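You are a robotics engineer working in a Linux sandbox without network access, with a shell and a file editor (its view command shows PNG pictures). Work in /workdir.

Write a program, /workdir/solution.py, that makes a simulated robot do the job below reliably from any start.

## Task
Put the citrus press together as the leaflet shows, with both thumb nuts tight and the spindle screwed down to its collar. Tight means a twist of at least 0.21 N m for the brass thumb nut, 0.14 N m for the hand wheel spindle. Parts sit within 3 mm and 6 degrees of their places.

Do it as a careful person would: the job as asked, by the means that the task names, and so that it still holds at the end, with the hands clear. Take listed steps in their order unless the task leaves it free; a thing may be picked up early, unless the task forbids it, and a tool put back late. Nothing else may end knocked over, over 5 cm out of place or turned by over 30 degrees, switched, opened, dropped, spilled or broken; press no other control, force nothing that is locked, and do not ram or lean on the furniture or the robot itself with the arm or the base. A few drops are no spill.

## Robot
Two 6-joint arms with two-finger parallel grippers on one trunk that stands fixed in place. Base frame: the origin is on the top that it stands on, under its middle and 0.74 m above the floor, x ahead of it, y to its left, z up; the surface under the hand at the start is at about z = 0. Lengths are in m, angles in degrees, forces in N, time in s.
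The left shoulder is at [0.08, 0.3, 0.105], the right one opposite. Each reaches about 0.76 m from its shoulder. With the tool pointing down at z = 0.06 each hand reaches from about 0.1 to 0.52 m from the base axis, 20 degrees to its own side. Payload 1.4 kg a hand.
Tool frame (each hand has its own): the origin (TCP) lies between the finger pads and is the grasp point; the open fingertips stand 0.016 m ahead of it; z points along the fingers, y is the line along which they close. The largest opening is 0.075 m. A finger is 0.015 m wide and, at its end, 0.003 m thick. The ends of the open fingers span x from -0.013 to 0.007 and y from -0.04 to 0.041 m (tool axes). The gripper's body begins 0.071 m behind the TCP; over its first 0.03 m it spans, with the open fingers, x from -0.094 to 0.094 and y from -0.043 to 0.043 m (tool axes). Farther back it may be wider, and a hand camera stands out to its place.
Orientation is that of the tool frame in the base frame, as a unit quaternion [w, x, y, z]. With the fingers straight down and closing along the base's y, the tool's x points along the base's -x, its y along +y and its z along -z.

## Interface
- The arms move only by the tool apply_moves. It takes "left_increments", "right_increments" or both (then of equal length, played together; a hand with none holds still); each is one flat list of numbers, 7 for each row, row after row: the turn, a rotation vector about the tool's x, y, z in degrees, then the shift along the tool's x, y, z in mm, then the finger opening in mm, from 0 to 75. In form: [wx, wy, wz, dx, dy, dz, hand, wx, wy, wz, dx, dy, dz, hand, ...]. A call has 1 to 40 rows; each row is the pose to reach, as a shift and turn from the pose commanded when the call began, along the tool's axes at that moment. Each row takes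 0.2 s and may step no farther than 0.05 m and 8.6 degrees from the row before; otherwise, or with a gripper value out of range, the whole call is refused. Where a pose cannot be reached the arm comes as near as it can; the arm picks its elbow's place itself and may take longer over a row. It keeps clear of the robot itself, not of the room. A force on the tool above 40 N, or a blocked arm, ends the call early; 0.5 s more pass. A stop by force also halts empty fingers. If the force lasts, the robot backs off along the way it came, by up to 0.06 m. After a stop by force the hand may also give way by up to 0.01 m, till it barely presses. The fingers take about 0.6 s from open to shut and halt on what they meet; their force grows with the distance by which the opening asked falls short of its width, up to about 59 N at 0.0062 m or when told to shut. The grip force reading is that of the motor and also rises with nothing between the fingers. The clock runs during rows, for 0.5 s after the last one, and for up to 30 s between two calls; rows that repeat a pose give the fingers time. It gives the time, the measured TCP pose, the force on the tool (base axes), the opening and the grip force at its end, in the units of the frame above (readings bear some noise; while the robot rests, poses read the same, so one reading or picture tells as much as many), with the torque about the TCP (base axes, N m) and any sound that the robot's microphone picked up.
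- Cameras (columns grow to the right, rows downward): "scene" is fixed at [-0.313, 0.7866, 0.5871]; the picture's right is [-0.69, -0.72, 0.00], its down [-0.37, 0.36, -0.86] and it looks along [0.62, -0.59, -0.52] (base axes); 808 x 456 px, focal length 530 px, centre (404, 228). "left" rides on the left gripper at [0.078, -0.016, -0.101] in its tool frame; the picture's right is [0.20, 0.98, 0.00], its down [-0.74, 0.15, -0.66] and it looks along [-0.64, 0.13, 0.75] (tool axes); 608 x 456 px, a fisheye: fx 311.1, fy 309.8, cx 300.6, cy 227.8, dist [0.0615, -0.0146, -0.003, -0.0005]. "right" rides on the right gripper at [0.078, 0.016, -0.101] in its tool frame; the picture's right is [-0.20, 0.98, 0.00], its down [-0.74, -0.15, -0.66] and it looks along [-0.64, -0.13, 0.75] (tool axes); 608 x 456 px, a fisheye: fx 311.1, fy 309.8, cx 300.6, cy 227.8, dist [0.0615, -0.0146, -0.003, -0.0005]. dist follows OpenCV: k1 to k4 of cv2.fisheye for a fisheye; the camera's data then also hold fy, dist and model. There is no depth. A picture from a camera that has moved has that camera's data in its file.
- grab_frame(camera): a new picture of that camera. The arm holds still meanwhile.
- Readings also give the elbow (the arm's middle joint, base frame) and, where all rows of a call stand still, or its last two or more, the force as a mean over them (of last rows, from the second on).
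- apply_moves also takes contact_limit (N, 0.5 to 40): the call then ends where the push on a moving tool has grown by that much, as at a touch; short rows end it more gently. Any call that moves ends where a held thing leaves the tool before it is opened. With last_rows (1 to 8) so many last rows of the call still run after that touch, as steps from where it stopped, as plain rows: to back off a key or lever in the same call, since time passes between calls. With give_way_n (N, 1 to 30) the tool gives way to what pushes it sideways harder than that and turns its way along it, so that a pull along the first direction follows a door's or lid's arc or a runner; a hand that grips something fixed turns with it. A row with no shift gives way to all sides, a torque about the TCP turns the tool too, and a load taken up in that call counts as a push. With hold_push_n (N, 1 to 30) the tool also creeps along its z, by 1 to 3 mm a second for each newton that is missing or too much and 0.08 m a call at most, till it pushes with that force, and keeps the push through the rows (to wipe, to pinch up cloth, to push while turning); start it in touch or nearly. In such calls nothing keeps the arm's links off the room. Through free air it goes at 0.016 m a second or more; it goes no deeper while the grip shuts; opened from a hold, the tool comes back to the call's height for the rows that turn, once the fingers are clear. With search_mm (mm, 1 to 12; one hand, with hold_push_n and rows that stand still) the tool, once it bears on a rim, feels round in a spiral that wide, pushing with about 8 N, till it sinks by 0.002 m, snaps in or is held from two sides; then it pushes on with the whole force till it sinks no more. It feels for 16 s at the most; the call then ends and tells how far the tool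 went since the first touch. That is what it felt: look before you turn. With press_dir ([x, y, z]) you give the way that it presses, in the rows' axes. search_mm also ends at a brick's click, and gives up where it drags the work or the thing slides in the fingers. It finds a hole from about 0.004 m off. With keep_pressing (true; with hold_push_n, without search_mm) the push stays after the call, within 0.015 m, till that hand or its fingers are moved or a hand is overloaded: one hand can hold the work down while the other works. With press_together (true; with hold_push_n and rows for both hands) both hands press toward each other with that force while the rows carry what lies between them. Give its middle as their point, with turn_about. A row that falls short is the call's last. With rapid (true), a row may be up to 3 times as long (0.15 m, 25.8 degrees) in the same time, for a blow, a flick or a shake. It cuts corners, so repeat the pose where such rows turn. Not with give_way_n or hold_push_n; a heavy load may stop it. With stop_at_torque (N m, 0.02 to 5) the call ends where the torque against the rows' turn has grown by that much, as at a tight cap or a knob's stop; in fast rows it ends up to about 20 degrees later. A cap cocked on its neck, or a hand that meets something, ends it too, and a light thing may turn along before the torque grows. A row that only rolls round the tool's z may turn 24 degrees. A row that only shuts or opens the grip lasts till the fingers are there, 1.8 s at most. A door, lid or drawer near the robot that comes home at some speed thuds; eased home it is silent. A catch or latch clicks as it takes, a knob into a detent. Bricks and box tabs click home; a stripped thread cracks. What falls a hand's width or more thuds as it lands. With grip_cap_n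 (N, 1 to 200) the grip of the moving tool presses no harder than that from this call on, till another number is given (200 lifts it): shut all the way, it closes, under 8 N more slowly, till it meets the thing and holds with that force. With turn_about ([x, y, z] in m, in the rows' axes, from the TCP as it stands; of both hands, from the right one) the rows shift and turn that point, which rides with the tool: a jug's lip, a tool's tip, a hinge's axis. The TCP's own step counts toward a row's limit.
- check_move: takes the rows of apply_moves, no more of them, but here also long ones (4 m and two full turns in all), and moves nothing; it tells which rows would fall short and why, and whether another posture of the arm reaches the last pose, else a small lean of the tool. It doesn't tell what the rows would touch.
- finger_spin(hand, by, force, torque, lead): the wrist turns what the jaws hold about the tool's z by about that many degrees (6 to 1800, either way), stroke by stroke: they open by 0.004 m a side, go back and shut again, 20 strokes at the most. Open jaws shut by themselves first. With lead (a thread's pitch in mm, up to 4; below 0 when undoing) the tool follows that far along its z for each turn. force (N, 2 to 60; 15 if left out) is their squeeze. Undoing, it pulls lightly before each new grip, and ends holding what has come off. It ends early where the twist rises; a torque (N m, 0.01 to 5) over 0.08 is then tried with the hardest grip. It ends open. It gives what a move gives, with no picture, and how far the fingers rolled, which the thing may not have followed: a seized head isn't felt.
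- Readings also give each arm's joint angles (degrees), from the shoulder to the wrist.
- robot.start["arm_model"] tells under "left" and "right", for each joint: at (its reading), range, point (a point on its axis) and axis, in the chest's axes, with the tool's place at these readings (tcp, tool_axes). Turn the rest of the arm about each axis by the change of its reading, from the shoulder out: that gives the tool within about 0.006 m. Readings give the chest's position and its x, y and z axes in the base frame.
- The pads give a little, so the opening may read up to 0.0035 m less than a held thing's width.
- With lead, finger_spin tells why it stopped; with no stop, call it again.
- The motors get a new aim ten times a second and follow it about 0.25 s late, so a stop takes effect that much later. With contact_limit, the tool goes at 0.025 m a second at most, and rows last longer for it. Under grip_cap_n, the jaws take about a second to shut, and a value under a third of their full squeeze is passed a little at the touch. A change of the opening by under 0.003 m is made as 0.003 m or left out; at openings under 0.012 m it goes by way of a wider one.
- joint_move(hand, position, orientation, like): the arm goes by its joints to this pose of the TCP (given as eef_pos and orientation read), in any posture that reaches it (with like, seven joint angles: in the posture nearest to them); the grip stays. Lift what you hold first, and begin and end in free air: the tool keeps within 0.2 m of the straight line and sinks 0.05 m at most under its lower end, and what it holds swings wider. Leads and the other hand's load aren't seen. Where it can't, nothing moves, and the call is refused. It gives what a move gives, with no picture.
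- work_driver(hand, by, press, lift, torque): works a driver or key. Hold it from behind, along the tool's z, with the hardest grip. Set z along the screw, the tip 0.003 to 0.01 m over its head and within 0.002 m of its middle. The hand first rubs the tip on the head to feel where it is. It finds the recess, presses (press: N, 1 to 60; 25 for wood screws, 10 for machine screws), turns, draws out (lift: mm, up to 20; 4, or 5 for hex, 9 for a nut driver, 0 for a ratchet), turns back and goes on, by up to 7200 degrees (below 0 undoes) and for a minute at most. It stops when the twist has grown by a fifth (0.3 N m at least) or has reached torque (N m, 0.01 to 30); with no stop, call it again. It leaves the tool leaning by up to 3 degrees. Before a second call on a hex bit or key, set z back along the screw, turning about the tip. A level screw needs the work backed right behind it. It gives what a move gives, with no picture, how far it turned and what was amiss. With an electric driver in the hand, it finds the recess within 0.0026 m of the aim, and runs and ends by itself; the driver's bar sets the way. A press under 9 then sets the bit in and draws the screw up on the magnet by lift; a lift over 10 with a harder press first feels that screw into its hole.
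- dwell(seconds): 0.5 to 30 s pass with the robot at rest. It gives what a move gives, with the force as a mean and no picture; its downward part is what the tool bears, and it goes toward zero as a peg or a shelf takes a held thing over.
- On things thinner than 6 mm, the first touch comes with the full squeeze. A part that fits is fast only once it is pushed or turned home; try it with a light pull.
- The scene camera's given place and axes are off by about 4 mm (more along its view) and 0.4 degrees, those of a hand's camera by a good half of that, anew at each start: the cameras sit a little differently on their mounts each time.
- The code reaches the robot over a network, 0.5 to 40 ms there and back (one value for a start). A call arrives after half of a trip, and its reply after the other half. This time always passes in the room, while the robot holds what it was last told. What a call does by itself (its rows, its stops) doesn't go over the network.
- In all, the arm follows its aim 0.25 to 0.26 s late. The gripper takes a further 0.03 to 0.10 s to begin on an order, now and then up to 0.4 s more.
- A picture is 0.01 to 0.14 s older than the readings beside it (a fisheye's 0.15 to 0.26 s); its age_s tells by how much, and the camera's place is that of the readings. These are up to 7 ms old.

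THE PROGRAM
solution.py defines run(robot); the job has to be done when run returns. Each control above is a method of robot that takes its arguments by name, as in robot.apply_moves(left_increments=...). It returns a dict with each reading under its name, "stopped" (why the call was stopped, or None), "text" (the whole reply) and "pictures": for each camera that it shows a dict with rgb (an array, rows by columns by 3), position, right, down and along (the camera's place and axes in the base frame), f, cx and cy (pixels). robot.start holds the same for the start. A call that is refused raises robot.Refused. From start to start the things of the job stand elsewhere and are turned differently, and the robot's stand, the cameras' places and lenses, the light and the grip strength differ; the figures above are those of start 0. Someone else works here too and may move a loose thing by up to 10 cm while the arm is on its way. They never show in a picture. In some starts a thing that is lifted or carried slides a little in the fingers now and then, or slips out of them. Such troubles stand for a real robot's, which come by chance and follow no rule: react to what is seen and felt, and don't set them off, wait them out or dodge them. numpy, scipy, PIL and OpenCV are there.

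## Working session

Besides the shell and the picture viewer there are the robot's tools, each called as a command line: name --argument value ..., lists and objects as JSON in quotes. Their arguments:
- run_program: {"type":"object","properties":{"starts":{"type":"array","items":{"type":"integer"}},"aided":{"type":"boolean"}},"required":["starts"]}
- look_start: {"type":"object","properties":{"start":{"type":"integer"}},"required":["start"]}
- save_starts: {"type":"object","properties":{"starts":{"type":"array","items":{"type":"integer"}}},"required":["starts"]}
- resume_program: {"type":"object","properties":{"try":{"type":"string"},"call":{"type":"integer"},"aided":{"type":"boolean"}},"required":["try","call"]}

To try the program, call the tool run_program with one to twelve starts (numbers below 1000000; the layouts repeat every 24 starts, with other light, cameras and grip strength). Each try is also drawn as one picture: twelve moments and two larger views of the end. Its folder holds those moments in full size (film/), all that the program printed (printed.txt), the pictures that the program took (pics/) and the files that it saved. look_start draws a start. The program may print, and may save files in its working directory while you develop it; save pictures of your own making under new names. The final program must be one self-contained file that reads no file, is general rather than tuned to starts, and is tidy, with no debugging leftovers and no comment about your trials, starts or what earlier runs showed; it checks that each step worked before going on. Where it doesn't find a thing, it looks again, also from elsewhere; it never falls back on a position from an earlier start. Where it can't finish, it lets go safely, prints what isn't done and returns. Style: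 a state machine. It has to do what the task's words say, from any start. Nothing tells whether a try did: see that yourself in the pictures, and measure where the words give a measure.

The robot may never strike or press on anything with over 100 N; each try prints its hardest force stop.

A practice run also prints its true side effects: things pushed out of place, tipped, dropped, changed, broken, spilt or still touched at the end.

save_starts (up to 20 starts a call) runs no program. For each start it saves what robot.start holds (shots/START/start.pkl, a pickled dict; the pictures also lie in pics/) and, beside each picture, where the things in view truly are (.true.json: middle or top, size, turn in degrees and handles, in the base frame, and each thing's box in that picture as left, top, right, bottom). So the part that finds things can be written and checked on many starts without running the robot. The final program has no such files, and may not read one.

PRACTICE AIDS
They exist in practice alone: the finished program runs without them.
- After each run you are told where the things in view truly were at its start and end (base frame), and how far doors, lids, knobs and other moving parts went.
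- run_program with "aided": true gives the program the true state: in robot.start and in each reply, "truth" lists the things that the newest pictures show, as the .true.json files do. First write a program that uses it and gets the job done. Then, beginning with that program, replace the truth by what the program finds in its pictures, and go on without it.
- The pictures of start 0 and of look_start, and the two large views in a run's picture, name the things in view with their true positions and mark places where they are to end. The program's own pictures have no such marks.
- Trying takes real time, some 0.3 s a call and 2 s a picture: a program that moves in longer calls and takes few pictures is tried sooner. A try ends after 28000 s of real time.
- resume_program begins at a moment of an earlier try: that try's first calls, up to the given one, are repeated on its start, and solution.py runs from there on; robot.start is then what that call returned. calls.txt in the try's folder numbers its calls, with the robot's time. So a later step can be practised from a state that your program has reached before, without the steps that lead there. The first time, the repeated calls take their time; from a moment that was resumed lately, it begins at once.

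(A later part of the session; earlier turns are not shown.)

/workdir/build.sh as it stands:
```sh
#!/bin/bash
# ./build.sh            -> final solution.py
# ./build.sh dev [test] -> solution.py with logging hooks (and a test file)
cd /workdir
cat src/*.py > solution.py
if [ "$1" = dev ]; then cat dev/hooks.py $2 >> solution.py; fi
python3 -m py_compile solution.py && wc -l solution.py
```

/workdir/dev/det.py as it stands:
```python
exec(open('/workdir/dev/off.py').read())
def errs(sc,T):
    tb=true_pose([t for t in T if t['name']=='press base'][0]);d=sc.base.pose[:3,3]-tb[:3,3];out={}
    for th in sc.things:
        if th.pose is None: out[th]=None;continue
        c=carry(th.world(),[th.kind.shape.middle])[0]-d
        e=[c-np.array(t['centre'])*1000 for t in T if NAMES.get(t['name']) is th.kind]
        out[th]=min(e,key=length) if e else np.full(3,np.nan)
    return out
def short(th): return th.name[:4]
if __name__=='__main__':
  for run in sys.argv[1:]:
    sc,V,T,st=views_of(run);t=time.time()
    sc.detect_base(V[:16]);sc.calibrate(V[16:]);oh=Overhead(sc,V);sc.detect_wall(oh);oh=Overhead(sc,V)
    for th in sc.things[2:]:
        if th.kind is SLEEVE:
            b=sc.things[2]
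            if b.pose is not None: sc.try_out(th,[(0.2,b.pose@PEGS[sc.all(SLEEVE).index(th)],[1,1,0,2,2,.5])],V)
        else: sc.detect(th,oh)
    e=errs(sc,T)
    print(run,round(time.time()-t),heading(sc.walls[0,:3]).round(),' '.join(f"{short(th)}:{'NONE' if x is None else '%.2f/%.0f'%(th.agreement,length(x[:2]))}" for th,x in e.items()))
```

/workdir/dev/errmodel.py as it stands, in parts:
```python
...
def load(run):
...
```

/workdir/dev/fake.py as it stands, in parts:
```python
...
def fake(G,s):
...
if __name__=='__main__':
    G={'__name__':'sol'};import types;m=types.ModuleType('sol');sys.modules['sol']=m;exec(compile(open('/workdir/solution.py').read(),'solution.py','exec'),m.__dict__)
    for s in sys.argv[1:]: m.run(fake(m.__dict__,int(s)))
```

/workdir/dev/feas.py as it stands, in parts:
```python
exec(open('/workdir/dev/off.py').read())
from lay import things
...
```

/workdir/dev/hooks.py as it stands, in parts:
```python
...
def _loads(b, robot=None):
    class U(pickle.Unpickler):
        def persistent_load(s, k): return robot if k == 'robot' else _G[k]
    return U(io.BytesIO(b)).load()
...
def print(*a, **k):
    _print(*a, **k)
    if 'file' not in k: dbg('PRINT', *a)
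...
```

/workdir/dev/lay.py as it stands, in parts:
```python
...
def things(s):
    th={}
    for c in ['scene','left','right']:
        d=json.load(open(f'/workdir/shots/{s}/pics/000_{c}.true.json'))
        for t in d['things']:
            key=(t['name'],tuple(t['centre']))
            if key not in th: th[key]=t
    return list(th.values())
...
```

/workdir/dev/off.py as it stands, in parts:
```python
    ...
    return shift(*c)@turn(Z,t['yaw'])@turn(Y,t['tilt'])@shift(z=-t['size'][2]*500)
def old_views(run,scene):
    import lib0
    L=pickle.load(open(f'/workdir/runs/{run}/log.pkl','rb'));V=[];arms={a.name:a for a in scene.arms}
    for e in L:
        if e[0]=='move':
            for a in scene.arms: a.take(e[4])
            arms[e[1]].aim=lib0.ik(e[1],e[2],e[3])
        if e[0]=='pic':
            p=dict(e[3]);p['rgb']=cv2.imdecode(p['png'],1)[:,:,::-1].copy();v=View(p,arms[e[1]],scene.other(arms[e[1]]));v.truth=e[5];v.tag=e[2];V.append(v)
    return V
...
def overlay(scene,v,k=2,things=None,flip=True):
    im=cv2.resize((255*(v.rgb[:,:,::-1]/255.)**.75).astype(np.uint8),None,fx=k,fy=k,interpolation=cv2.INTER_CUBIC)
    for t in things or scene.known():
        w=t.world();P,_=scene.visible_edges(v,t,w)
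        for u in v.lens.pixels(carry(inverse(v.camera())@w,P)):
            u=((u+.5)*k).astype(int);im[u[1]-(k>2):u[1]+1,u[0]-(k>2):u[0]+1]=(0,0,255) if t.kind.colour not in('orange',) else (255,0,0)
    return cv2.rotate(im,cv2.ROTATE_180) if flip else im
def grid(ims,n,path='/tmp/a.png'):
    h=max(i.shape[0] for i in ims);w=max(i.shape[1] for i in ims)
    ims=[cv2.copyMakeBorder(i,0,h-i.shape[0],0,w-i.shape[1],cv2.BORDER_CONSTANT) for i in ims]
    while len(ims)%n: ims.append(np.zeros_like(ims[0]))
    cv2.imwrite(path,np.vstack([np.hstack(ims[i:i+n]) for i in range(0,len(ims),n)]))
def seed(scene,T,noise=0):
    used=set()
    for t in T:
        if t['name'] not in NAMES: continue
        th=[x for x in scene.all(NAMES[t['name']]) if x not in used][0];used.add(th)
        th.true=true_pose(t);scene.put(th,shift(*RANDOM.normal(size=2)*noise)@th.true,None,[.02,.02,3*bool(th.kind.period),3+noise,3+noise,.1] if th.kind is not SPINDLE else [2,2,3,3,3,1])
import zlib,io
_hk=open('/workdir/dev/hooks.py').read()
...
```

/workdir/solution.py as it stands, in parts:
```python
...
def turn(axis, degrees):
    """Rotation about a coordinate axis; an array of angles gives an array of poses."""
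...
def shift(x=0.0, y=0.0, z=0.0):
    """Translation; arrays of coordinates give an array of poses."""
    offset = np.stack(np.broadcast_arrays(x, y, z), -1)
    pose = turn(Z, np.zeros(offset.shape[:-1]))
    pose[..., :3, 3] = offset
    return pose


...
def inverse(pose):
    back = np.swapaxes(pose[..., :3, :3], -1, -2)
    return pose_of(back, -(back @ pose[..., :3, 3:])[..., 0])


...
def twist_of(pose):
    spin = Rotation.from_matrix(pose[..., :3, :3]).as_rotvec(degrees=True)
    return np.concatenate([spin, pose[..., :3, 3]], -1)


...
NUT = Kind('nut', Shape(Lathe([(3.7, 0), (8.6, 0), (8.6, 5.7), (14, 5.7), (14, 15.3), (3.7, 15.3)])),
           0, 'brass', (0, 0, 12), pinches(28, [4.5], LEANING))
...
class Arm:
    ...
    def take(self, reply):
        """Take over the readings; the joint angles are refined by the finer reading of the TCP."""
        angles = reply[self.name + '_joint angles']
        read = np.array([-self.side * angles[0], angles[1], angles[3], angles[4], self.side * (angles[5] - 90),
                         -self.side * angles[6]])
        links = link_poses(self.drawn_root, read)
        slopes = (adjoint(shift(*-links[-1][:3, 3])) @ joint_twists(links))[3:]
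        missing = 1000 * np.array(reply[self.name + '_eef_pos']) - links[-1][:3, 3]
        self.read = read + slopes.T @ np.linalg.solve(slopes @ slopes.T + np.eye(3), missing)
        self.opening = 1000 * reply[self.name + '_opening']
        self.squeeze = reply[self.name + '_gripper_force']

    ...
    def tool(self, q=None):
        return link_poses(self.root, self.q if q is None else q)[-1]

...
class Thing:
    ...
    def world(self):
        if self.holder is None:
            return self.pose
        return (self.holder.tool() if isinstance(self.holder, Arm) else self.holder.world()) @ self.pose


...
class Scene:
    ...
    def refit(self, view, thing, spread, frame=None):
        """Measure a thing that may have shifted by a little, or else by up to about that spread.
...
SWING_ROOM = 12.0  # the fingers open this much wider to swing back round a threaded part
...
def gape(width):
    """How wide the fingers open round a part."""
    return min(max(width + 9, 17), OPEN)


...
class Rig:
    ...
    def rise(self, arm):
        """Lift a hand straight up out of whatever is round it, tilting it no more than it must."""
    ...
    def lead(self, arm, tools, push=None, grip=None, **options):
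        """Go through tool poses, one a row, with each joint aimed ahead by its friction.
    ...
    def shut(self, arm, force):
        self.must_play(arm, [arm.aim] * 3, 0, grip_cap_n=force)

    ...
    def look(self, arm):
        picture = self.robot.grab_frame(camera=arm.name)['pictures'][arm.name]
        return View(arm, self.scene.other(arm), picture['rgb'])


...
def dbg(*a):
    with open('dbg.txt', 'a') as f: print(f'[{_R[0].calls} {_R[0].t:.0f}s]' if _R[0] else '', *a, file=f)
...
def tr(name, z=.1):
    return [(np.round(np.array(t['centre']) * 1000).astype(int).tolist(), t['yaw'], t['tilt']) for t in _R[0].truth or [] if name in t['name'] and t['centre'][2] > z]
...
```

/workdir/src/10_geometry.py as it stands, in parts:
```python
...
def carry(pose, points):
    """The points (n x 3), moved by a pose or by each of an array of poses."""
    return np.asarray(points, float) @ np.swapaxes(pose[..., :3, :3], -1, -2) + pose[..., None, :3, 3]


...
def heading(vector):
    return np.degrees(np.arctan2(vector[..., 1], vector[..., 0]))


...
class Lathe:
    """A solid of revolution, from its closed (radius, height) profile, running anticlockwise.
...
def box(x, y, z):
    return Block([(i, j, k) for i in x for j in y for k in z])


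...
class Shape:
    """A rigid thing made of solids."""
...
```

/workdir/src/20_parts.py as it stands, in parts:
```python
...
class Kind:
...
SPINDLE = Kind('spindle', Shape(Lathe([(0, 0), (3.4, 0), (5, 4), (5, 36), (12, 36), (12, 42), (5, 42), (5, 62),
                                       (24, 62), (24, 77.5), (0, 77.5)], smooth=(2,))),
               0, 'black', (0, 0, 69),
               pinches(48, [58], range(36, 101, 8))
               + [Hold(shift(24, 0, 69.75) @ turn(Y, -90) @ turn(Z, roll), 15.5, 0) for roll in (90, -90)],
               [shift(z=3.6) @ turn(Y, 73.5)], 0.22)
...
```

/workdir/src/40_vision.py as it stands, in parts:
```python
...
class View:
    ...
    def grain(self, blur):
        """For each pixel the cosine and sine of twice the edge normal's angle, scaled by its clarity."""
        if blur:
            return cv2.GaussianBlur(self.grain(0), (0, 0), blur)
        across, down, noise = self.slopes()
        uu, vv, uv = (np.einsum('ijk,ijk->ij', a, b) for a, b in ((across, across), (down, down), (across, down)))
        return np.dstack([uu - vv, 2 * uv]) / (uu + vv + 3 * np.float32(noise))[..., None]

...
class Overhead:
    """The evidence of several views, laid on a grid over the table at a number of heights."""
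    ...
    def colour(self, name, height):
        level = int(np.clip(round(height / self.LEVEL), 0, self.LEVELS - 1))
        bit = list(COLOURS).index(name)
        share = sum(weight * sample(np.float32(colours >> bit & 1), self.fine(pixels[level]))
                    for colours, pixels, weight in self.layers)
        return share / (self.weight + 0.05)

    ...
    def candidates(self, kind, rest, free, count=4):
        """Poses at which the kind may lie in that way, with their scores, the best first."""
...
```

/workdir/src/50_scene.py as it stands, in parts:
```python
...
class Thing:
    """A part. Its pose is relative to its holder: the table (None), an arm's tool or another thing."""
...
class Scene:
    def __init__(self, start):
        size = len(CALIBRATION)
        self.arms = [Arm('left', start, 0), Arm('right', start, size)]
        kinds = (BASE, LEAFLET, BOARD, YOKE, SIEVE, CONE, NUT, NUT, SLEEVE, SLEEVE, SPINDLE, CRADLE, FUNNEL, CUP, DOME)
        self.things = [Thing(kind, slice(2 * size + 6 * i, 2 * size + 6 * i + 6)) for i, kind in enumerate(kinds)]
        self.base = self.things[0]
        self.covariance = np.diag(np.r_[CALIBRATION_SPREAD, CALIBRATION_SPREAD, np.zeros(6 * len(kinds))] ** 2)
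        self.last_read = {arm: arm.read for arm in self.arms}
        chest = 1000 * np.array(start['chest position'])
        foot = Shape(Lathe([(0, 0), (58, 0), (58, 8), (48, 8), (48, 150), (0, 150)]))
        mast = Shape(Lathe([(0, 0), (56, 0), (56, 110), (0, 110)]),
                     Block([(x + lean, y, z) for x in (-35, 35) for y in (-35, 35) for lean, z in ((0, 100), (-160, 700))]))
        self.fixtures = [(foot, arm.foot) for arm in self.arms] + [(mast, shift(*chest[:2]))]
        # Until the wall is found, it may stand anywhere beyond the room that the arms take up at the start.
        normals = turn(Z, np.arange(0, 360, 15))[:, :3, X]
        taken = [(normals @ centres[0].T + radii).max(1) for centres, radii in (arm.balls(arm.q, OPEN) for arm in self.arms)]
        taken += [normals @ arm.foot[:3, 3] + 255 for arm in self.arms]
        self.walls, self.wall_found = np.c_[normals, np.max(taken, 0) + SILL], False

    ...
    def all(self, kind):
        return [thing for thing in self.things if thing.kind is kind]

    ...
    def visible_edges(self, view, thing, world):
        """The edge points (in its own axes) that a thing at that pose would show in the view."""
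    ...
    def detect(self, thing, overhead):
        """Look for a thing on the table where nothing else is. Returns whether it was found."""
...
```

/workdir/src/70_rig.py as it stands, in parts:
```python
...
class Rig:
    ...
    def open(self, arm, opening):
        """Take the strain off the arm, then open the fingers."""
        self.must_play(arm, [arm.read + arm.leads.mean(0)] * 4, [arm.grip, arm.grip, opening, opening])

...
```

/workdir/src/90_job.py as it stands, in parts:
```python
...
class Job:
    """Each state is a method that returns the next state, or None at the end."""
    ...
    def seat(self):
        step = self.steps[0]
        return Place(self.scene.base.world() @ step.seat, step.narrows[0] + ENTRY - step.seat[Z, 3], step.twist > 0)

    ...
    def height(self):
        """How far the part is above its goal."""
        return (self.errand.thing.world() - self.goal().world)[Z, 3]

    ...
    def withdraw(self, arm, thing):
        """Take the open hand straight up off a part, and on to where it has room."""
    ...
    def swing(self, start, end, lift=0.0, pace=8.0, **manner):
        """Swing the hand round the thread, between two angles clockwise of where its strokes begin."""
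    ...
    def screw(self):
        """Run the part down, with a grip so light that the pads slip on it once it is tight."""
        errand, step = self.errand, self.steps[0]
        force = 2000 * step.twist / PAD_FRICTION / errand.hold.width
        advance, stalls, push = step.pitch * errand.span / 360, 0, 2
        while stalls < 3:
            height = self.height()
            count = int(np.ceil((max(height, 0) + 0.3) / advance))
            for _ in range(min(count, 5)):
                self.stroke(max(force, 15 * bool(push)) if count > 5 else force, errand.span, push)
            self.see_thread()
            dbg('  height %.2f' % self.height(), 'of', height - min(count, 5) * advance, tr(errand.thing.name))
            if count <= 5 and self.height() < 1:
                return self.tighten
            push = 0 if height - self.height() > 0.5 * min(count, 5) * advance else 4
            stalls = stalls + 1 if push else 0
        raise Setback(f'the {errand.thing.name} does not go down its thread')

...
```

View /tmp/a.png

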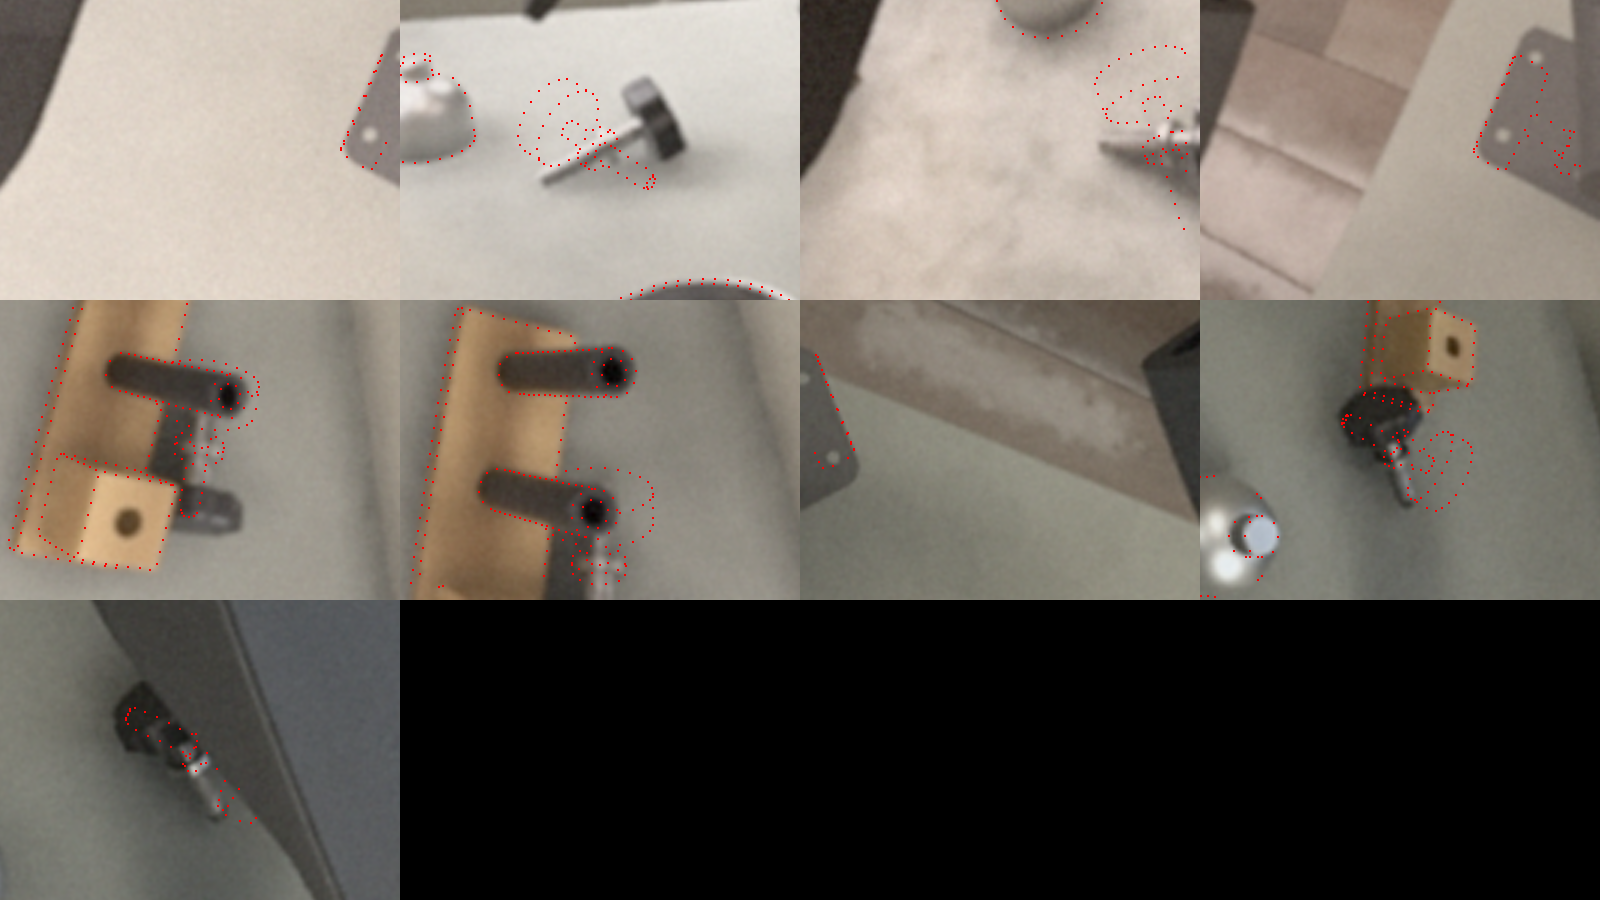

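```bash
cd /workdir; python3 - <<'E'
p='src/50_scene.py';s=open(p).read()
s=s.replace("foot = Shape(Lathe([(0, 0), (58, 0), (58, 8), (48, 8), (48, 150), (0, 150)]))","foot = Shape(Lathe([(0, 0), (58, 0), (58, 8), (48, 8), (48, 150), (0, 150)]), box((-37, 37), (-101, 101), (0, 12)))");open(p,'w').write(s)
E
cat > dev/spd2.py <<'E'
exec(open('/workdir/dev/det.py').read().split("if __name__")[0])
ims=[]
for run in sys.argv[1:]:
    b,T,st=pickle.load(open(f'/tmp/{run}.pkl','rb'));sc,V=_loads(b);sc.fixtures=Scene(st).fixtures
    for v in V: v.rgb=cv2.imdecode(v.rgb,1)
    oh=Overhead(sc,V)
    th=sc.all(SPINDLE)[0];t=[t for t in T if 'spindle' in t['name']]
    print(run,[(x['centre'],x['yaw'],x['tilt']) for x in t])
    for m,p in oh.candidates(SPINDLE,SPINDLE.rests[0],sc.free): print('  ',round(m,2),carry(p,[SPINDLE.shape.middle])[0],heading(p[:3,2]))
    sc.detect(th,oh);print('  ->',th.agreement,None if th.pose is None else carry(th.pose,[SPINDLE.shape.middle])[0])
    c=((np.array(t[0]['centre'][:2])*1000-oh.low)/3).astype(int)
    sh=oh.colour('black',23);im=np.dstack([sh,np.abs(oh.grain[3])*2,np.abs(oh.grain[0])*2]).clip(0,1)
    ims.append(cv2.resize((255*im[c[1]-40:c[1]+40,c[0]-40:c[0]+40]).astype(np.uint8),None,fx=5,fy=5))
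    foot=Thing(Kind('f',sc.fixtures[1][0]),slice(0,0),sc.fixtures[1][1]);fx=sc.fixtures;sc.fixtures=[]
    v=max(V,key=lambda v:len(sc.visible_edges(v,foot,foot.pose)[0]));ims.append(overlay(sc,v,1,[foot]))
grid(ims,2)
E
rm -f /tmp/a.png; python3 dev/spd2.py 011_start24 011_start35 011_start33
```

```text
011_start24 [([0.22, -0.296, 0.016], -31.0, 72)]
   0.15 [ 224.96 -298.22   14.61] -149.3724977668217
   0.13 [ 393.8  -657.24   14.61] -13.483786648642067
   0.12 [ 393.19 -681.62   14.61] -6.689351092733177
   0.12 [ 393.19 -702.62   14.61] -6.689351092733177
  -> 0.32694256946175965 [ 224.04 -298.89   14.85]
011_start35 [([0.569, 0.037, 0.016], 82.0, 72)]
   0.17 [501.73 324.31  14.61] 81.53322667090774
   0.13 [630.   119.    14.61] 0.0
   0.12 [589.59  87.11  14.61] 95.1220977827257
   0.11 [630.   101.    14.61] 0.0
  -> 0.0 None
011_start33 [([0.206, -0.214, 0.016], -94.0, 72)]
   0.14 [198.43 133.59  14.61] 47.56104889136285
   0.14 [ 238.99 -230.38   14.61] 101.91653333863468
   0.13 [ 86.5  448.48  14.61] 122.29984000636159
   0.12 [101.29 399.49  14.61] 129.09427556227058
  -> 0.0 None
```

View /tmp/a.png

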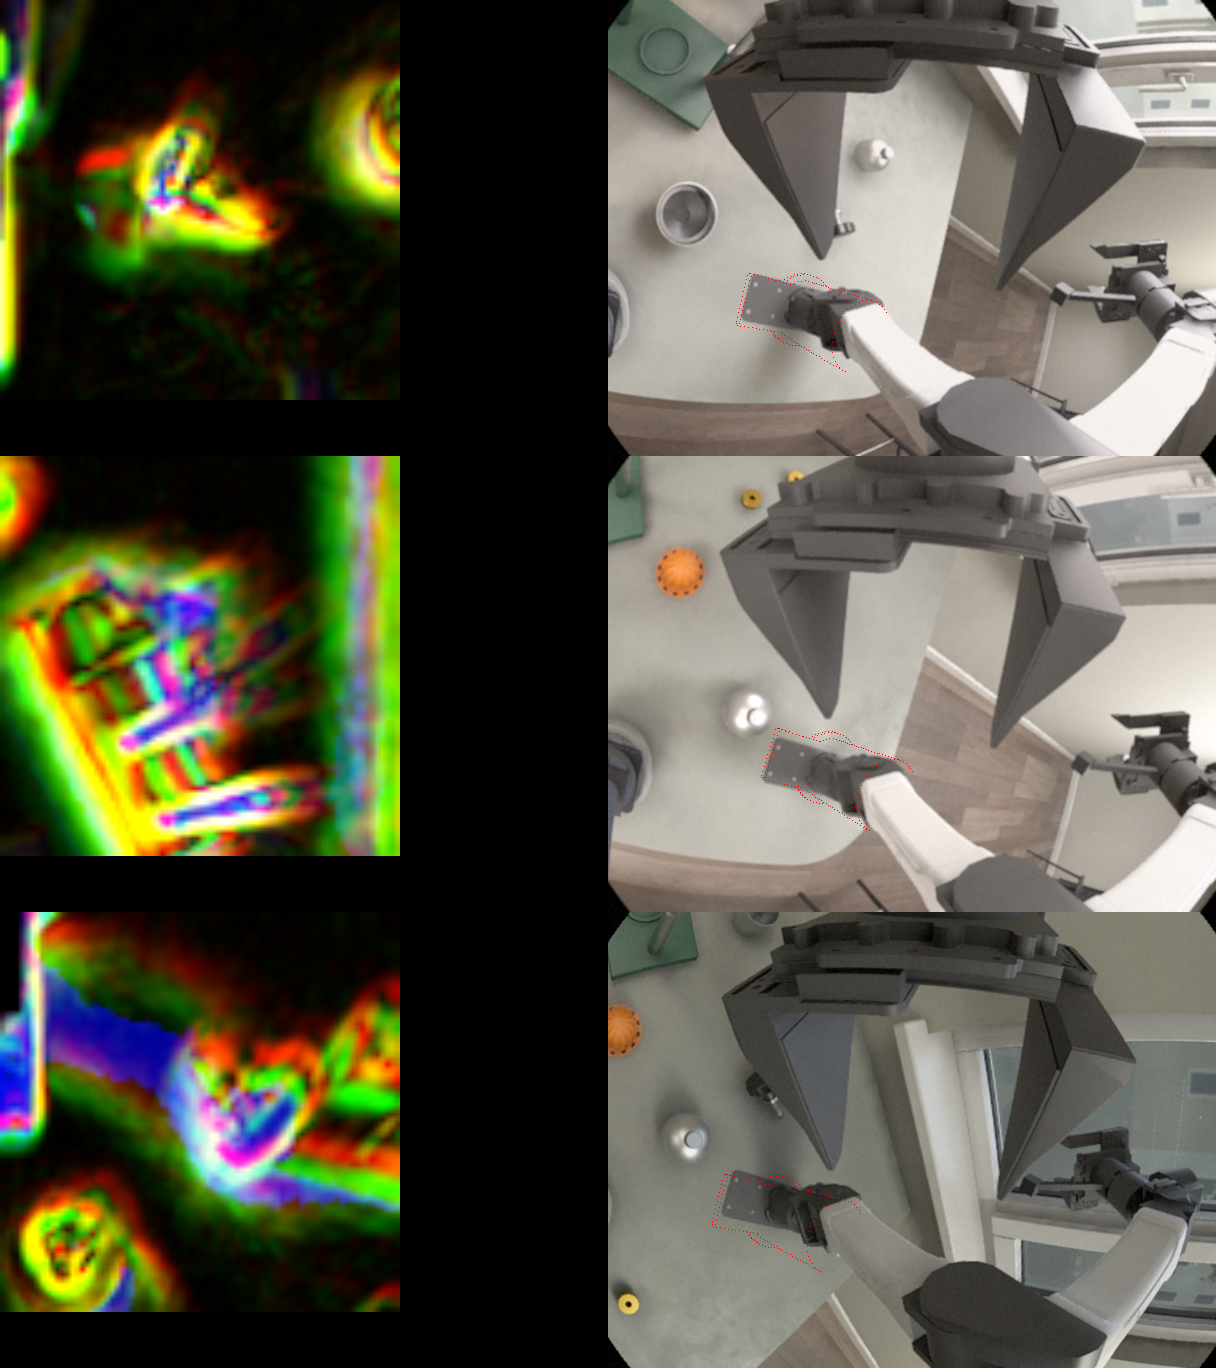

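```bash
cd /workdir; cat > dev/x2.py <<'E'
PAD_FRICTION = 1.9
def _screw_force(self): return 8
def _tighten(self):
    e,rig,sc,step=self.errand,self.rig,self.scene,self.steps[0];arm=e.arm;th=e.thing
    wide=gape(e.hold.width+SWING_ROOM);span=min(e.span,44)
    def note(tag,cut=None):
        L=rig.robot.last;p=arm.tool()[:3,3]-self.seat().world[:3,3]
        tz=L[arm.name+'_ft_torque'][2]+np.cross(p/1000,L[arm.name+'_force'])[2]
        want=self.seat().world@e.turned@e.hold.tool
        ang=-twist_of(arm.tool()@inverse(want))[2]
        v=rig.look(arm);f=sc.refit(v,sc.base,[0,0,3,3,3,0])
        dbg('  X',tag,'ang %.1f'%ang,'Tz %.2f'%tz,'open %.1f'%arm.opening,arm.squeeze,tr(th.name),tr('base',0),[L[k] for k in L if 'sound' in k and L[k]],cut or '')
        return ang
    def turn_by(span,pace,**k):
        n=int(np.ceil(span/pace));a=np.arange(1,n+1)/n*span
        return rig.lead(arm,shift(z=max(self.height(),0))@self.seat().world@e.turned@turn(Z,-a)@e.hold.tool,push=0,relax=False,**k)
    def back(a):
        rig.open(arm,wide);self.swing(max(a,5),0,lift=2)
    turn_by(span,1.3,stop_at_torque=0.1);back(note('free'))
    second=th.kind is NUT and len(self.steps)==2
    for T in ((0.3,0.3) if second else (0.1,0.2,0.3,0.45) if th.kind is NUT else (0.07,0.14,0.2,0.3)):
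        for k in range(5):
            rig.shut(arm,40);cut=turn_by(span,1.3,stop_at_torque=T);back(note('stop %.2f'%T,cut))
            if cut: break
    if not second:
        for F in (8,15,25):
            rig.shut(arm,F);cut=turn_by(min(span,22),1.3);back(note('grip %d'%F,cut))
    th.fitted=True
    self.withdraw(arm,th)
    return self.check
_tighten.__name__='tighten';Job.tighten=_tighten
E
sed -i 's|force = 2000 \* step.twist / PAD_FRICTION / errand.hold.width|force = max(2000 * step.twist / PAD_FRICTION / errand.hold.width, 8)|' src/90_job.py
sed -i '/^def _screw_force/d' dev/x2.py
cat > dev/fake2.py <<'E'
"""blind kinematic smoke test of the states after the survey"""
import sys,types,os,numpy as np
sys.path.insert(0,'/workdir/dev');from fake import fake
m=types.ModuleType('sol');sys.modules['sol']=m;exec(compile(open('/workdir/solution.py').read(),'solution.py','exec'),m.__dict__);G=m.__dict__
off=open('/workdir/dev/off.py').read();exec(off[off.index('NAMES='):off.index('def old_views')]+off[off.index('def seed'):off.index('import zlib')],G)
for s in sys.argv[1:]:
    r=fake(G,int(s));J=[];ap=r.apply_moves
    def apply_moves(**k):
        rep=ap(**k)
        for a in ('left','right'):
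            if rep[a+'_opening']==0: rep[a+'_opening']=J[0].errand.hold.width/1000
        if 'stop_at_torque' in k: rep['stopped']='torque'
        else: rep['stopped']=None
        return rep
    r.apply_moves=apply_moves
    m.Scene.measure=lambda *a,**k:{};m.Scene.refit=lambda *a,**k:True
    m.Rig.look=lambda self,arm:None
    def get_up(self):
        J.append(self);sc=self.scene
        for arm in sc.arms: self.rig.rise(arm);arm.leads=arm.leads*0
        m.FRICTION=m.FRICTION*0
        m.seed(sc,r.start['truth']);lf=sc.things[1];sp=sc.all(m.SPINDLE)[0]
        if sp.pose is not None: sp.pose=m.shift(*sp.pose[:2,3])@m.turn(2,90)@m.shift(-37)@m.SPINDLE.rests[0]
        a=np.radians(-45 if lf.pose is None or abs(m.heading(lf.pose[:3,1]))>25 else 0);sc.walls=np.array([[np.cos(a),np.sin(a),0,690 if a==0 else 545]]);sc.wall_found=True
        self.planner.floor=m.CRUISE
        return self.choose
    m.Job.get_up=get_up
    m.run(r)
E
./build.sh dev dev/x2.py; time python3 dev/fake2.py 2; grep -v '^\[.*\]   ' /tmp/fk/dbg.txt | tail -50
```

```text
2312 solution.py
check: the nut sits 8.7 mm and 0 degrees off
check: the nut sits 8.7 mm and 0 degrees off
check: the nut sits 8.7 mm and 0 degrees off
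check: the nut sits 8.7 mm and 0 degrees off
check: the nut sits 8.7 mm and 0 degrees off
check: the nut sits 8.7 mm and 0 degrees off
check: the nut sits 8.7 mm and 0 degrees off
check: the nut sits 8.7 mm and 0 degrees off
Not done: nut, nut, spindle
time 1254 cpu 8 left ['nut', 'nut']
[169 449s] choose cpu 7
[169 449s] take_up cpu 7
[173 463s] screw cpu 7
[175 472s] tighten cpu 7
[207 561s] check cpu 7
[207 561s] PRINT check: the nut sits 8.7 mm and 0 degrees off
[207 561s] recover cpu 7
[209 564s] choose cpu 7
[209 564s] take_up cpu 7
[213 577s] screw cpu 7
[215 586s] tighten cpu 7
[247 675s] check cpu 7
[247 675s] PRINT check: the nut sits 8.7 mm and 0 degrees off
[247 675s] recover cpu 7
[249 678s] choose cpu 7
[249 678s] take_up cpu 7
[253 692s] screw cpu 7
[255 701s] tighten cpu 7
[287 790s] check cpu 7
[287 790s] PRINT check: the nut sits 8.7 mm and 0 degrees off
[287 790s] recover cpu 7
[289 793s] choose cpu 7
[289 793s] take_up cpu 7
[293 807s] screw cpu 7
[295 816s] tighten cpu 7
[327 906s] check cpu 7
[327 906s] PRINT check: the nut sits 8.7 mm and 0 degrees off
[327 906s] recover cpu 7
[329 909s] choose cpu 7
[329 909s] take_up cpu 7
[333 922s] screw cpu 8
[335 931s] tighten cpu 8
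[367 1020s] check cpu 8
[367 1020s] PRINT check: the nut sits 8.7 mm and 0 degrees off
[367 1020s] recover cpu 8
[369 1023s] choose cpu 8
[369 1023s] take_up cpu 8
[373 1036s] screw cpu 8
[375 1046s] tighten cpu 8
[407 1135s] check cpu 8
[407 1135s] PRINT check: the nut sits 8.7 mm and 0 degrees off
[407 1135s] recover cpu 8
[409 1138s] choose cpu 8
[409 1138s] take_up cpu 8
[413 1151s] screw cpu 8
[415 1161s] tighten cpu 8
[447 1250s] check cpu 8
[447 1250s] PRINT check: the nut sits 8.7 mm and 0 degrees off
[447 1250s] give_up cpu 8
[447 1250s] PRINT Not done: nut, nut, spindle
real	0m7.035s
user	0m8.025s
sys	0m0.188s
```

```bash
cd /workdir; sed -i 's|    m.Rig.look=lambda self,arm:None|    m.Rig.look=lambda self,arm:None;m.Arm.yielding=lambda s,q:np.zeros(6)|' dev/fake2.py; time python3 dev/fake2.py 2; grep -v '  X ' /tmp/fk/dbg.txt | tail -70 | cut -c1-150 | awk 'NR%2==0 || !/stroke/' | grep -v stroke | tail -40
```

```text
The press is put together.
time 1342 cpu 10 left []
[255 839s]   height 0.00 of -0.05903409327139775 []
[257 848s]   height 0.00 of -0.3385416666666667 []
[257 848s] tighten cpu 8
[269 887s] check cpu 8
[269 887s]   sits [0. 0. 0.] tilt 0.0 [True] []
[269 887s] choose cpu 8
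[269 887s] reach spindle left tilt 76 w 48  cpu 8
[271 893s] grasp cpu 8
[272 894s]   gripped spindle 48.0 of 48 0.2
[273 898s] deliver cpu 9
[275 904s] line_up cpu 9
[276 908s]   miss 0.02 sd [12.74 14.27  8.78]
[276 908s] lower cpu 9
[277 911s]   sink 31.0 radius 0 -> 31.01 [-0.    0.02]
[277 911s] start_thread cpu 9
[278 912s]   push 30.02
[279 918s]   started 112.5 29.1
[279 918s] release cpu 9
[281 921s] check cpu 9
[281 921s]   sits [ 0.   0.  29.1] tilt 0.0 [True, True] []
[281 921s] choose cpu 9
[281 921s] take_up cpu 9
[284 933s]   swing left tilt 68 112.5
[285 935s] screw cpu 9
[295 984s]   height 24.41 of 24.40793125066989 []
[305 1033s]   height 19.72 of 19.72043125066989 []
[315 1082s]   height 15.03 of 15.03293125066989 []
[325 1131s]   height 10.35 of 10.34543125066989 []
[335 1180s]   height 5.66 of 5.65793125066989 []
[345 1229s]   height 0.97 of 0.9704312506698898 []
[349 1248s]   height 0.00 of -0.9045687493301102 []
[349 1248s] tighten cpu 9
[381 1338s] check cpu 10
[381 1338s]   sits [0. 0. 0.] tilt 0.0 [True] []
[381 1338s] choose cpu 10
[381 1338s] finish cpu 10
[382 1342s] PRINT The press is put together.
real	0m8.498s
user	0m9.413s
sys	0m0.299s
```

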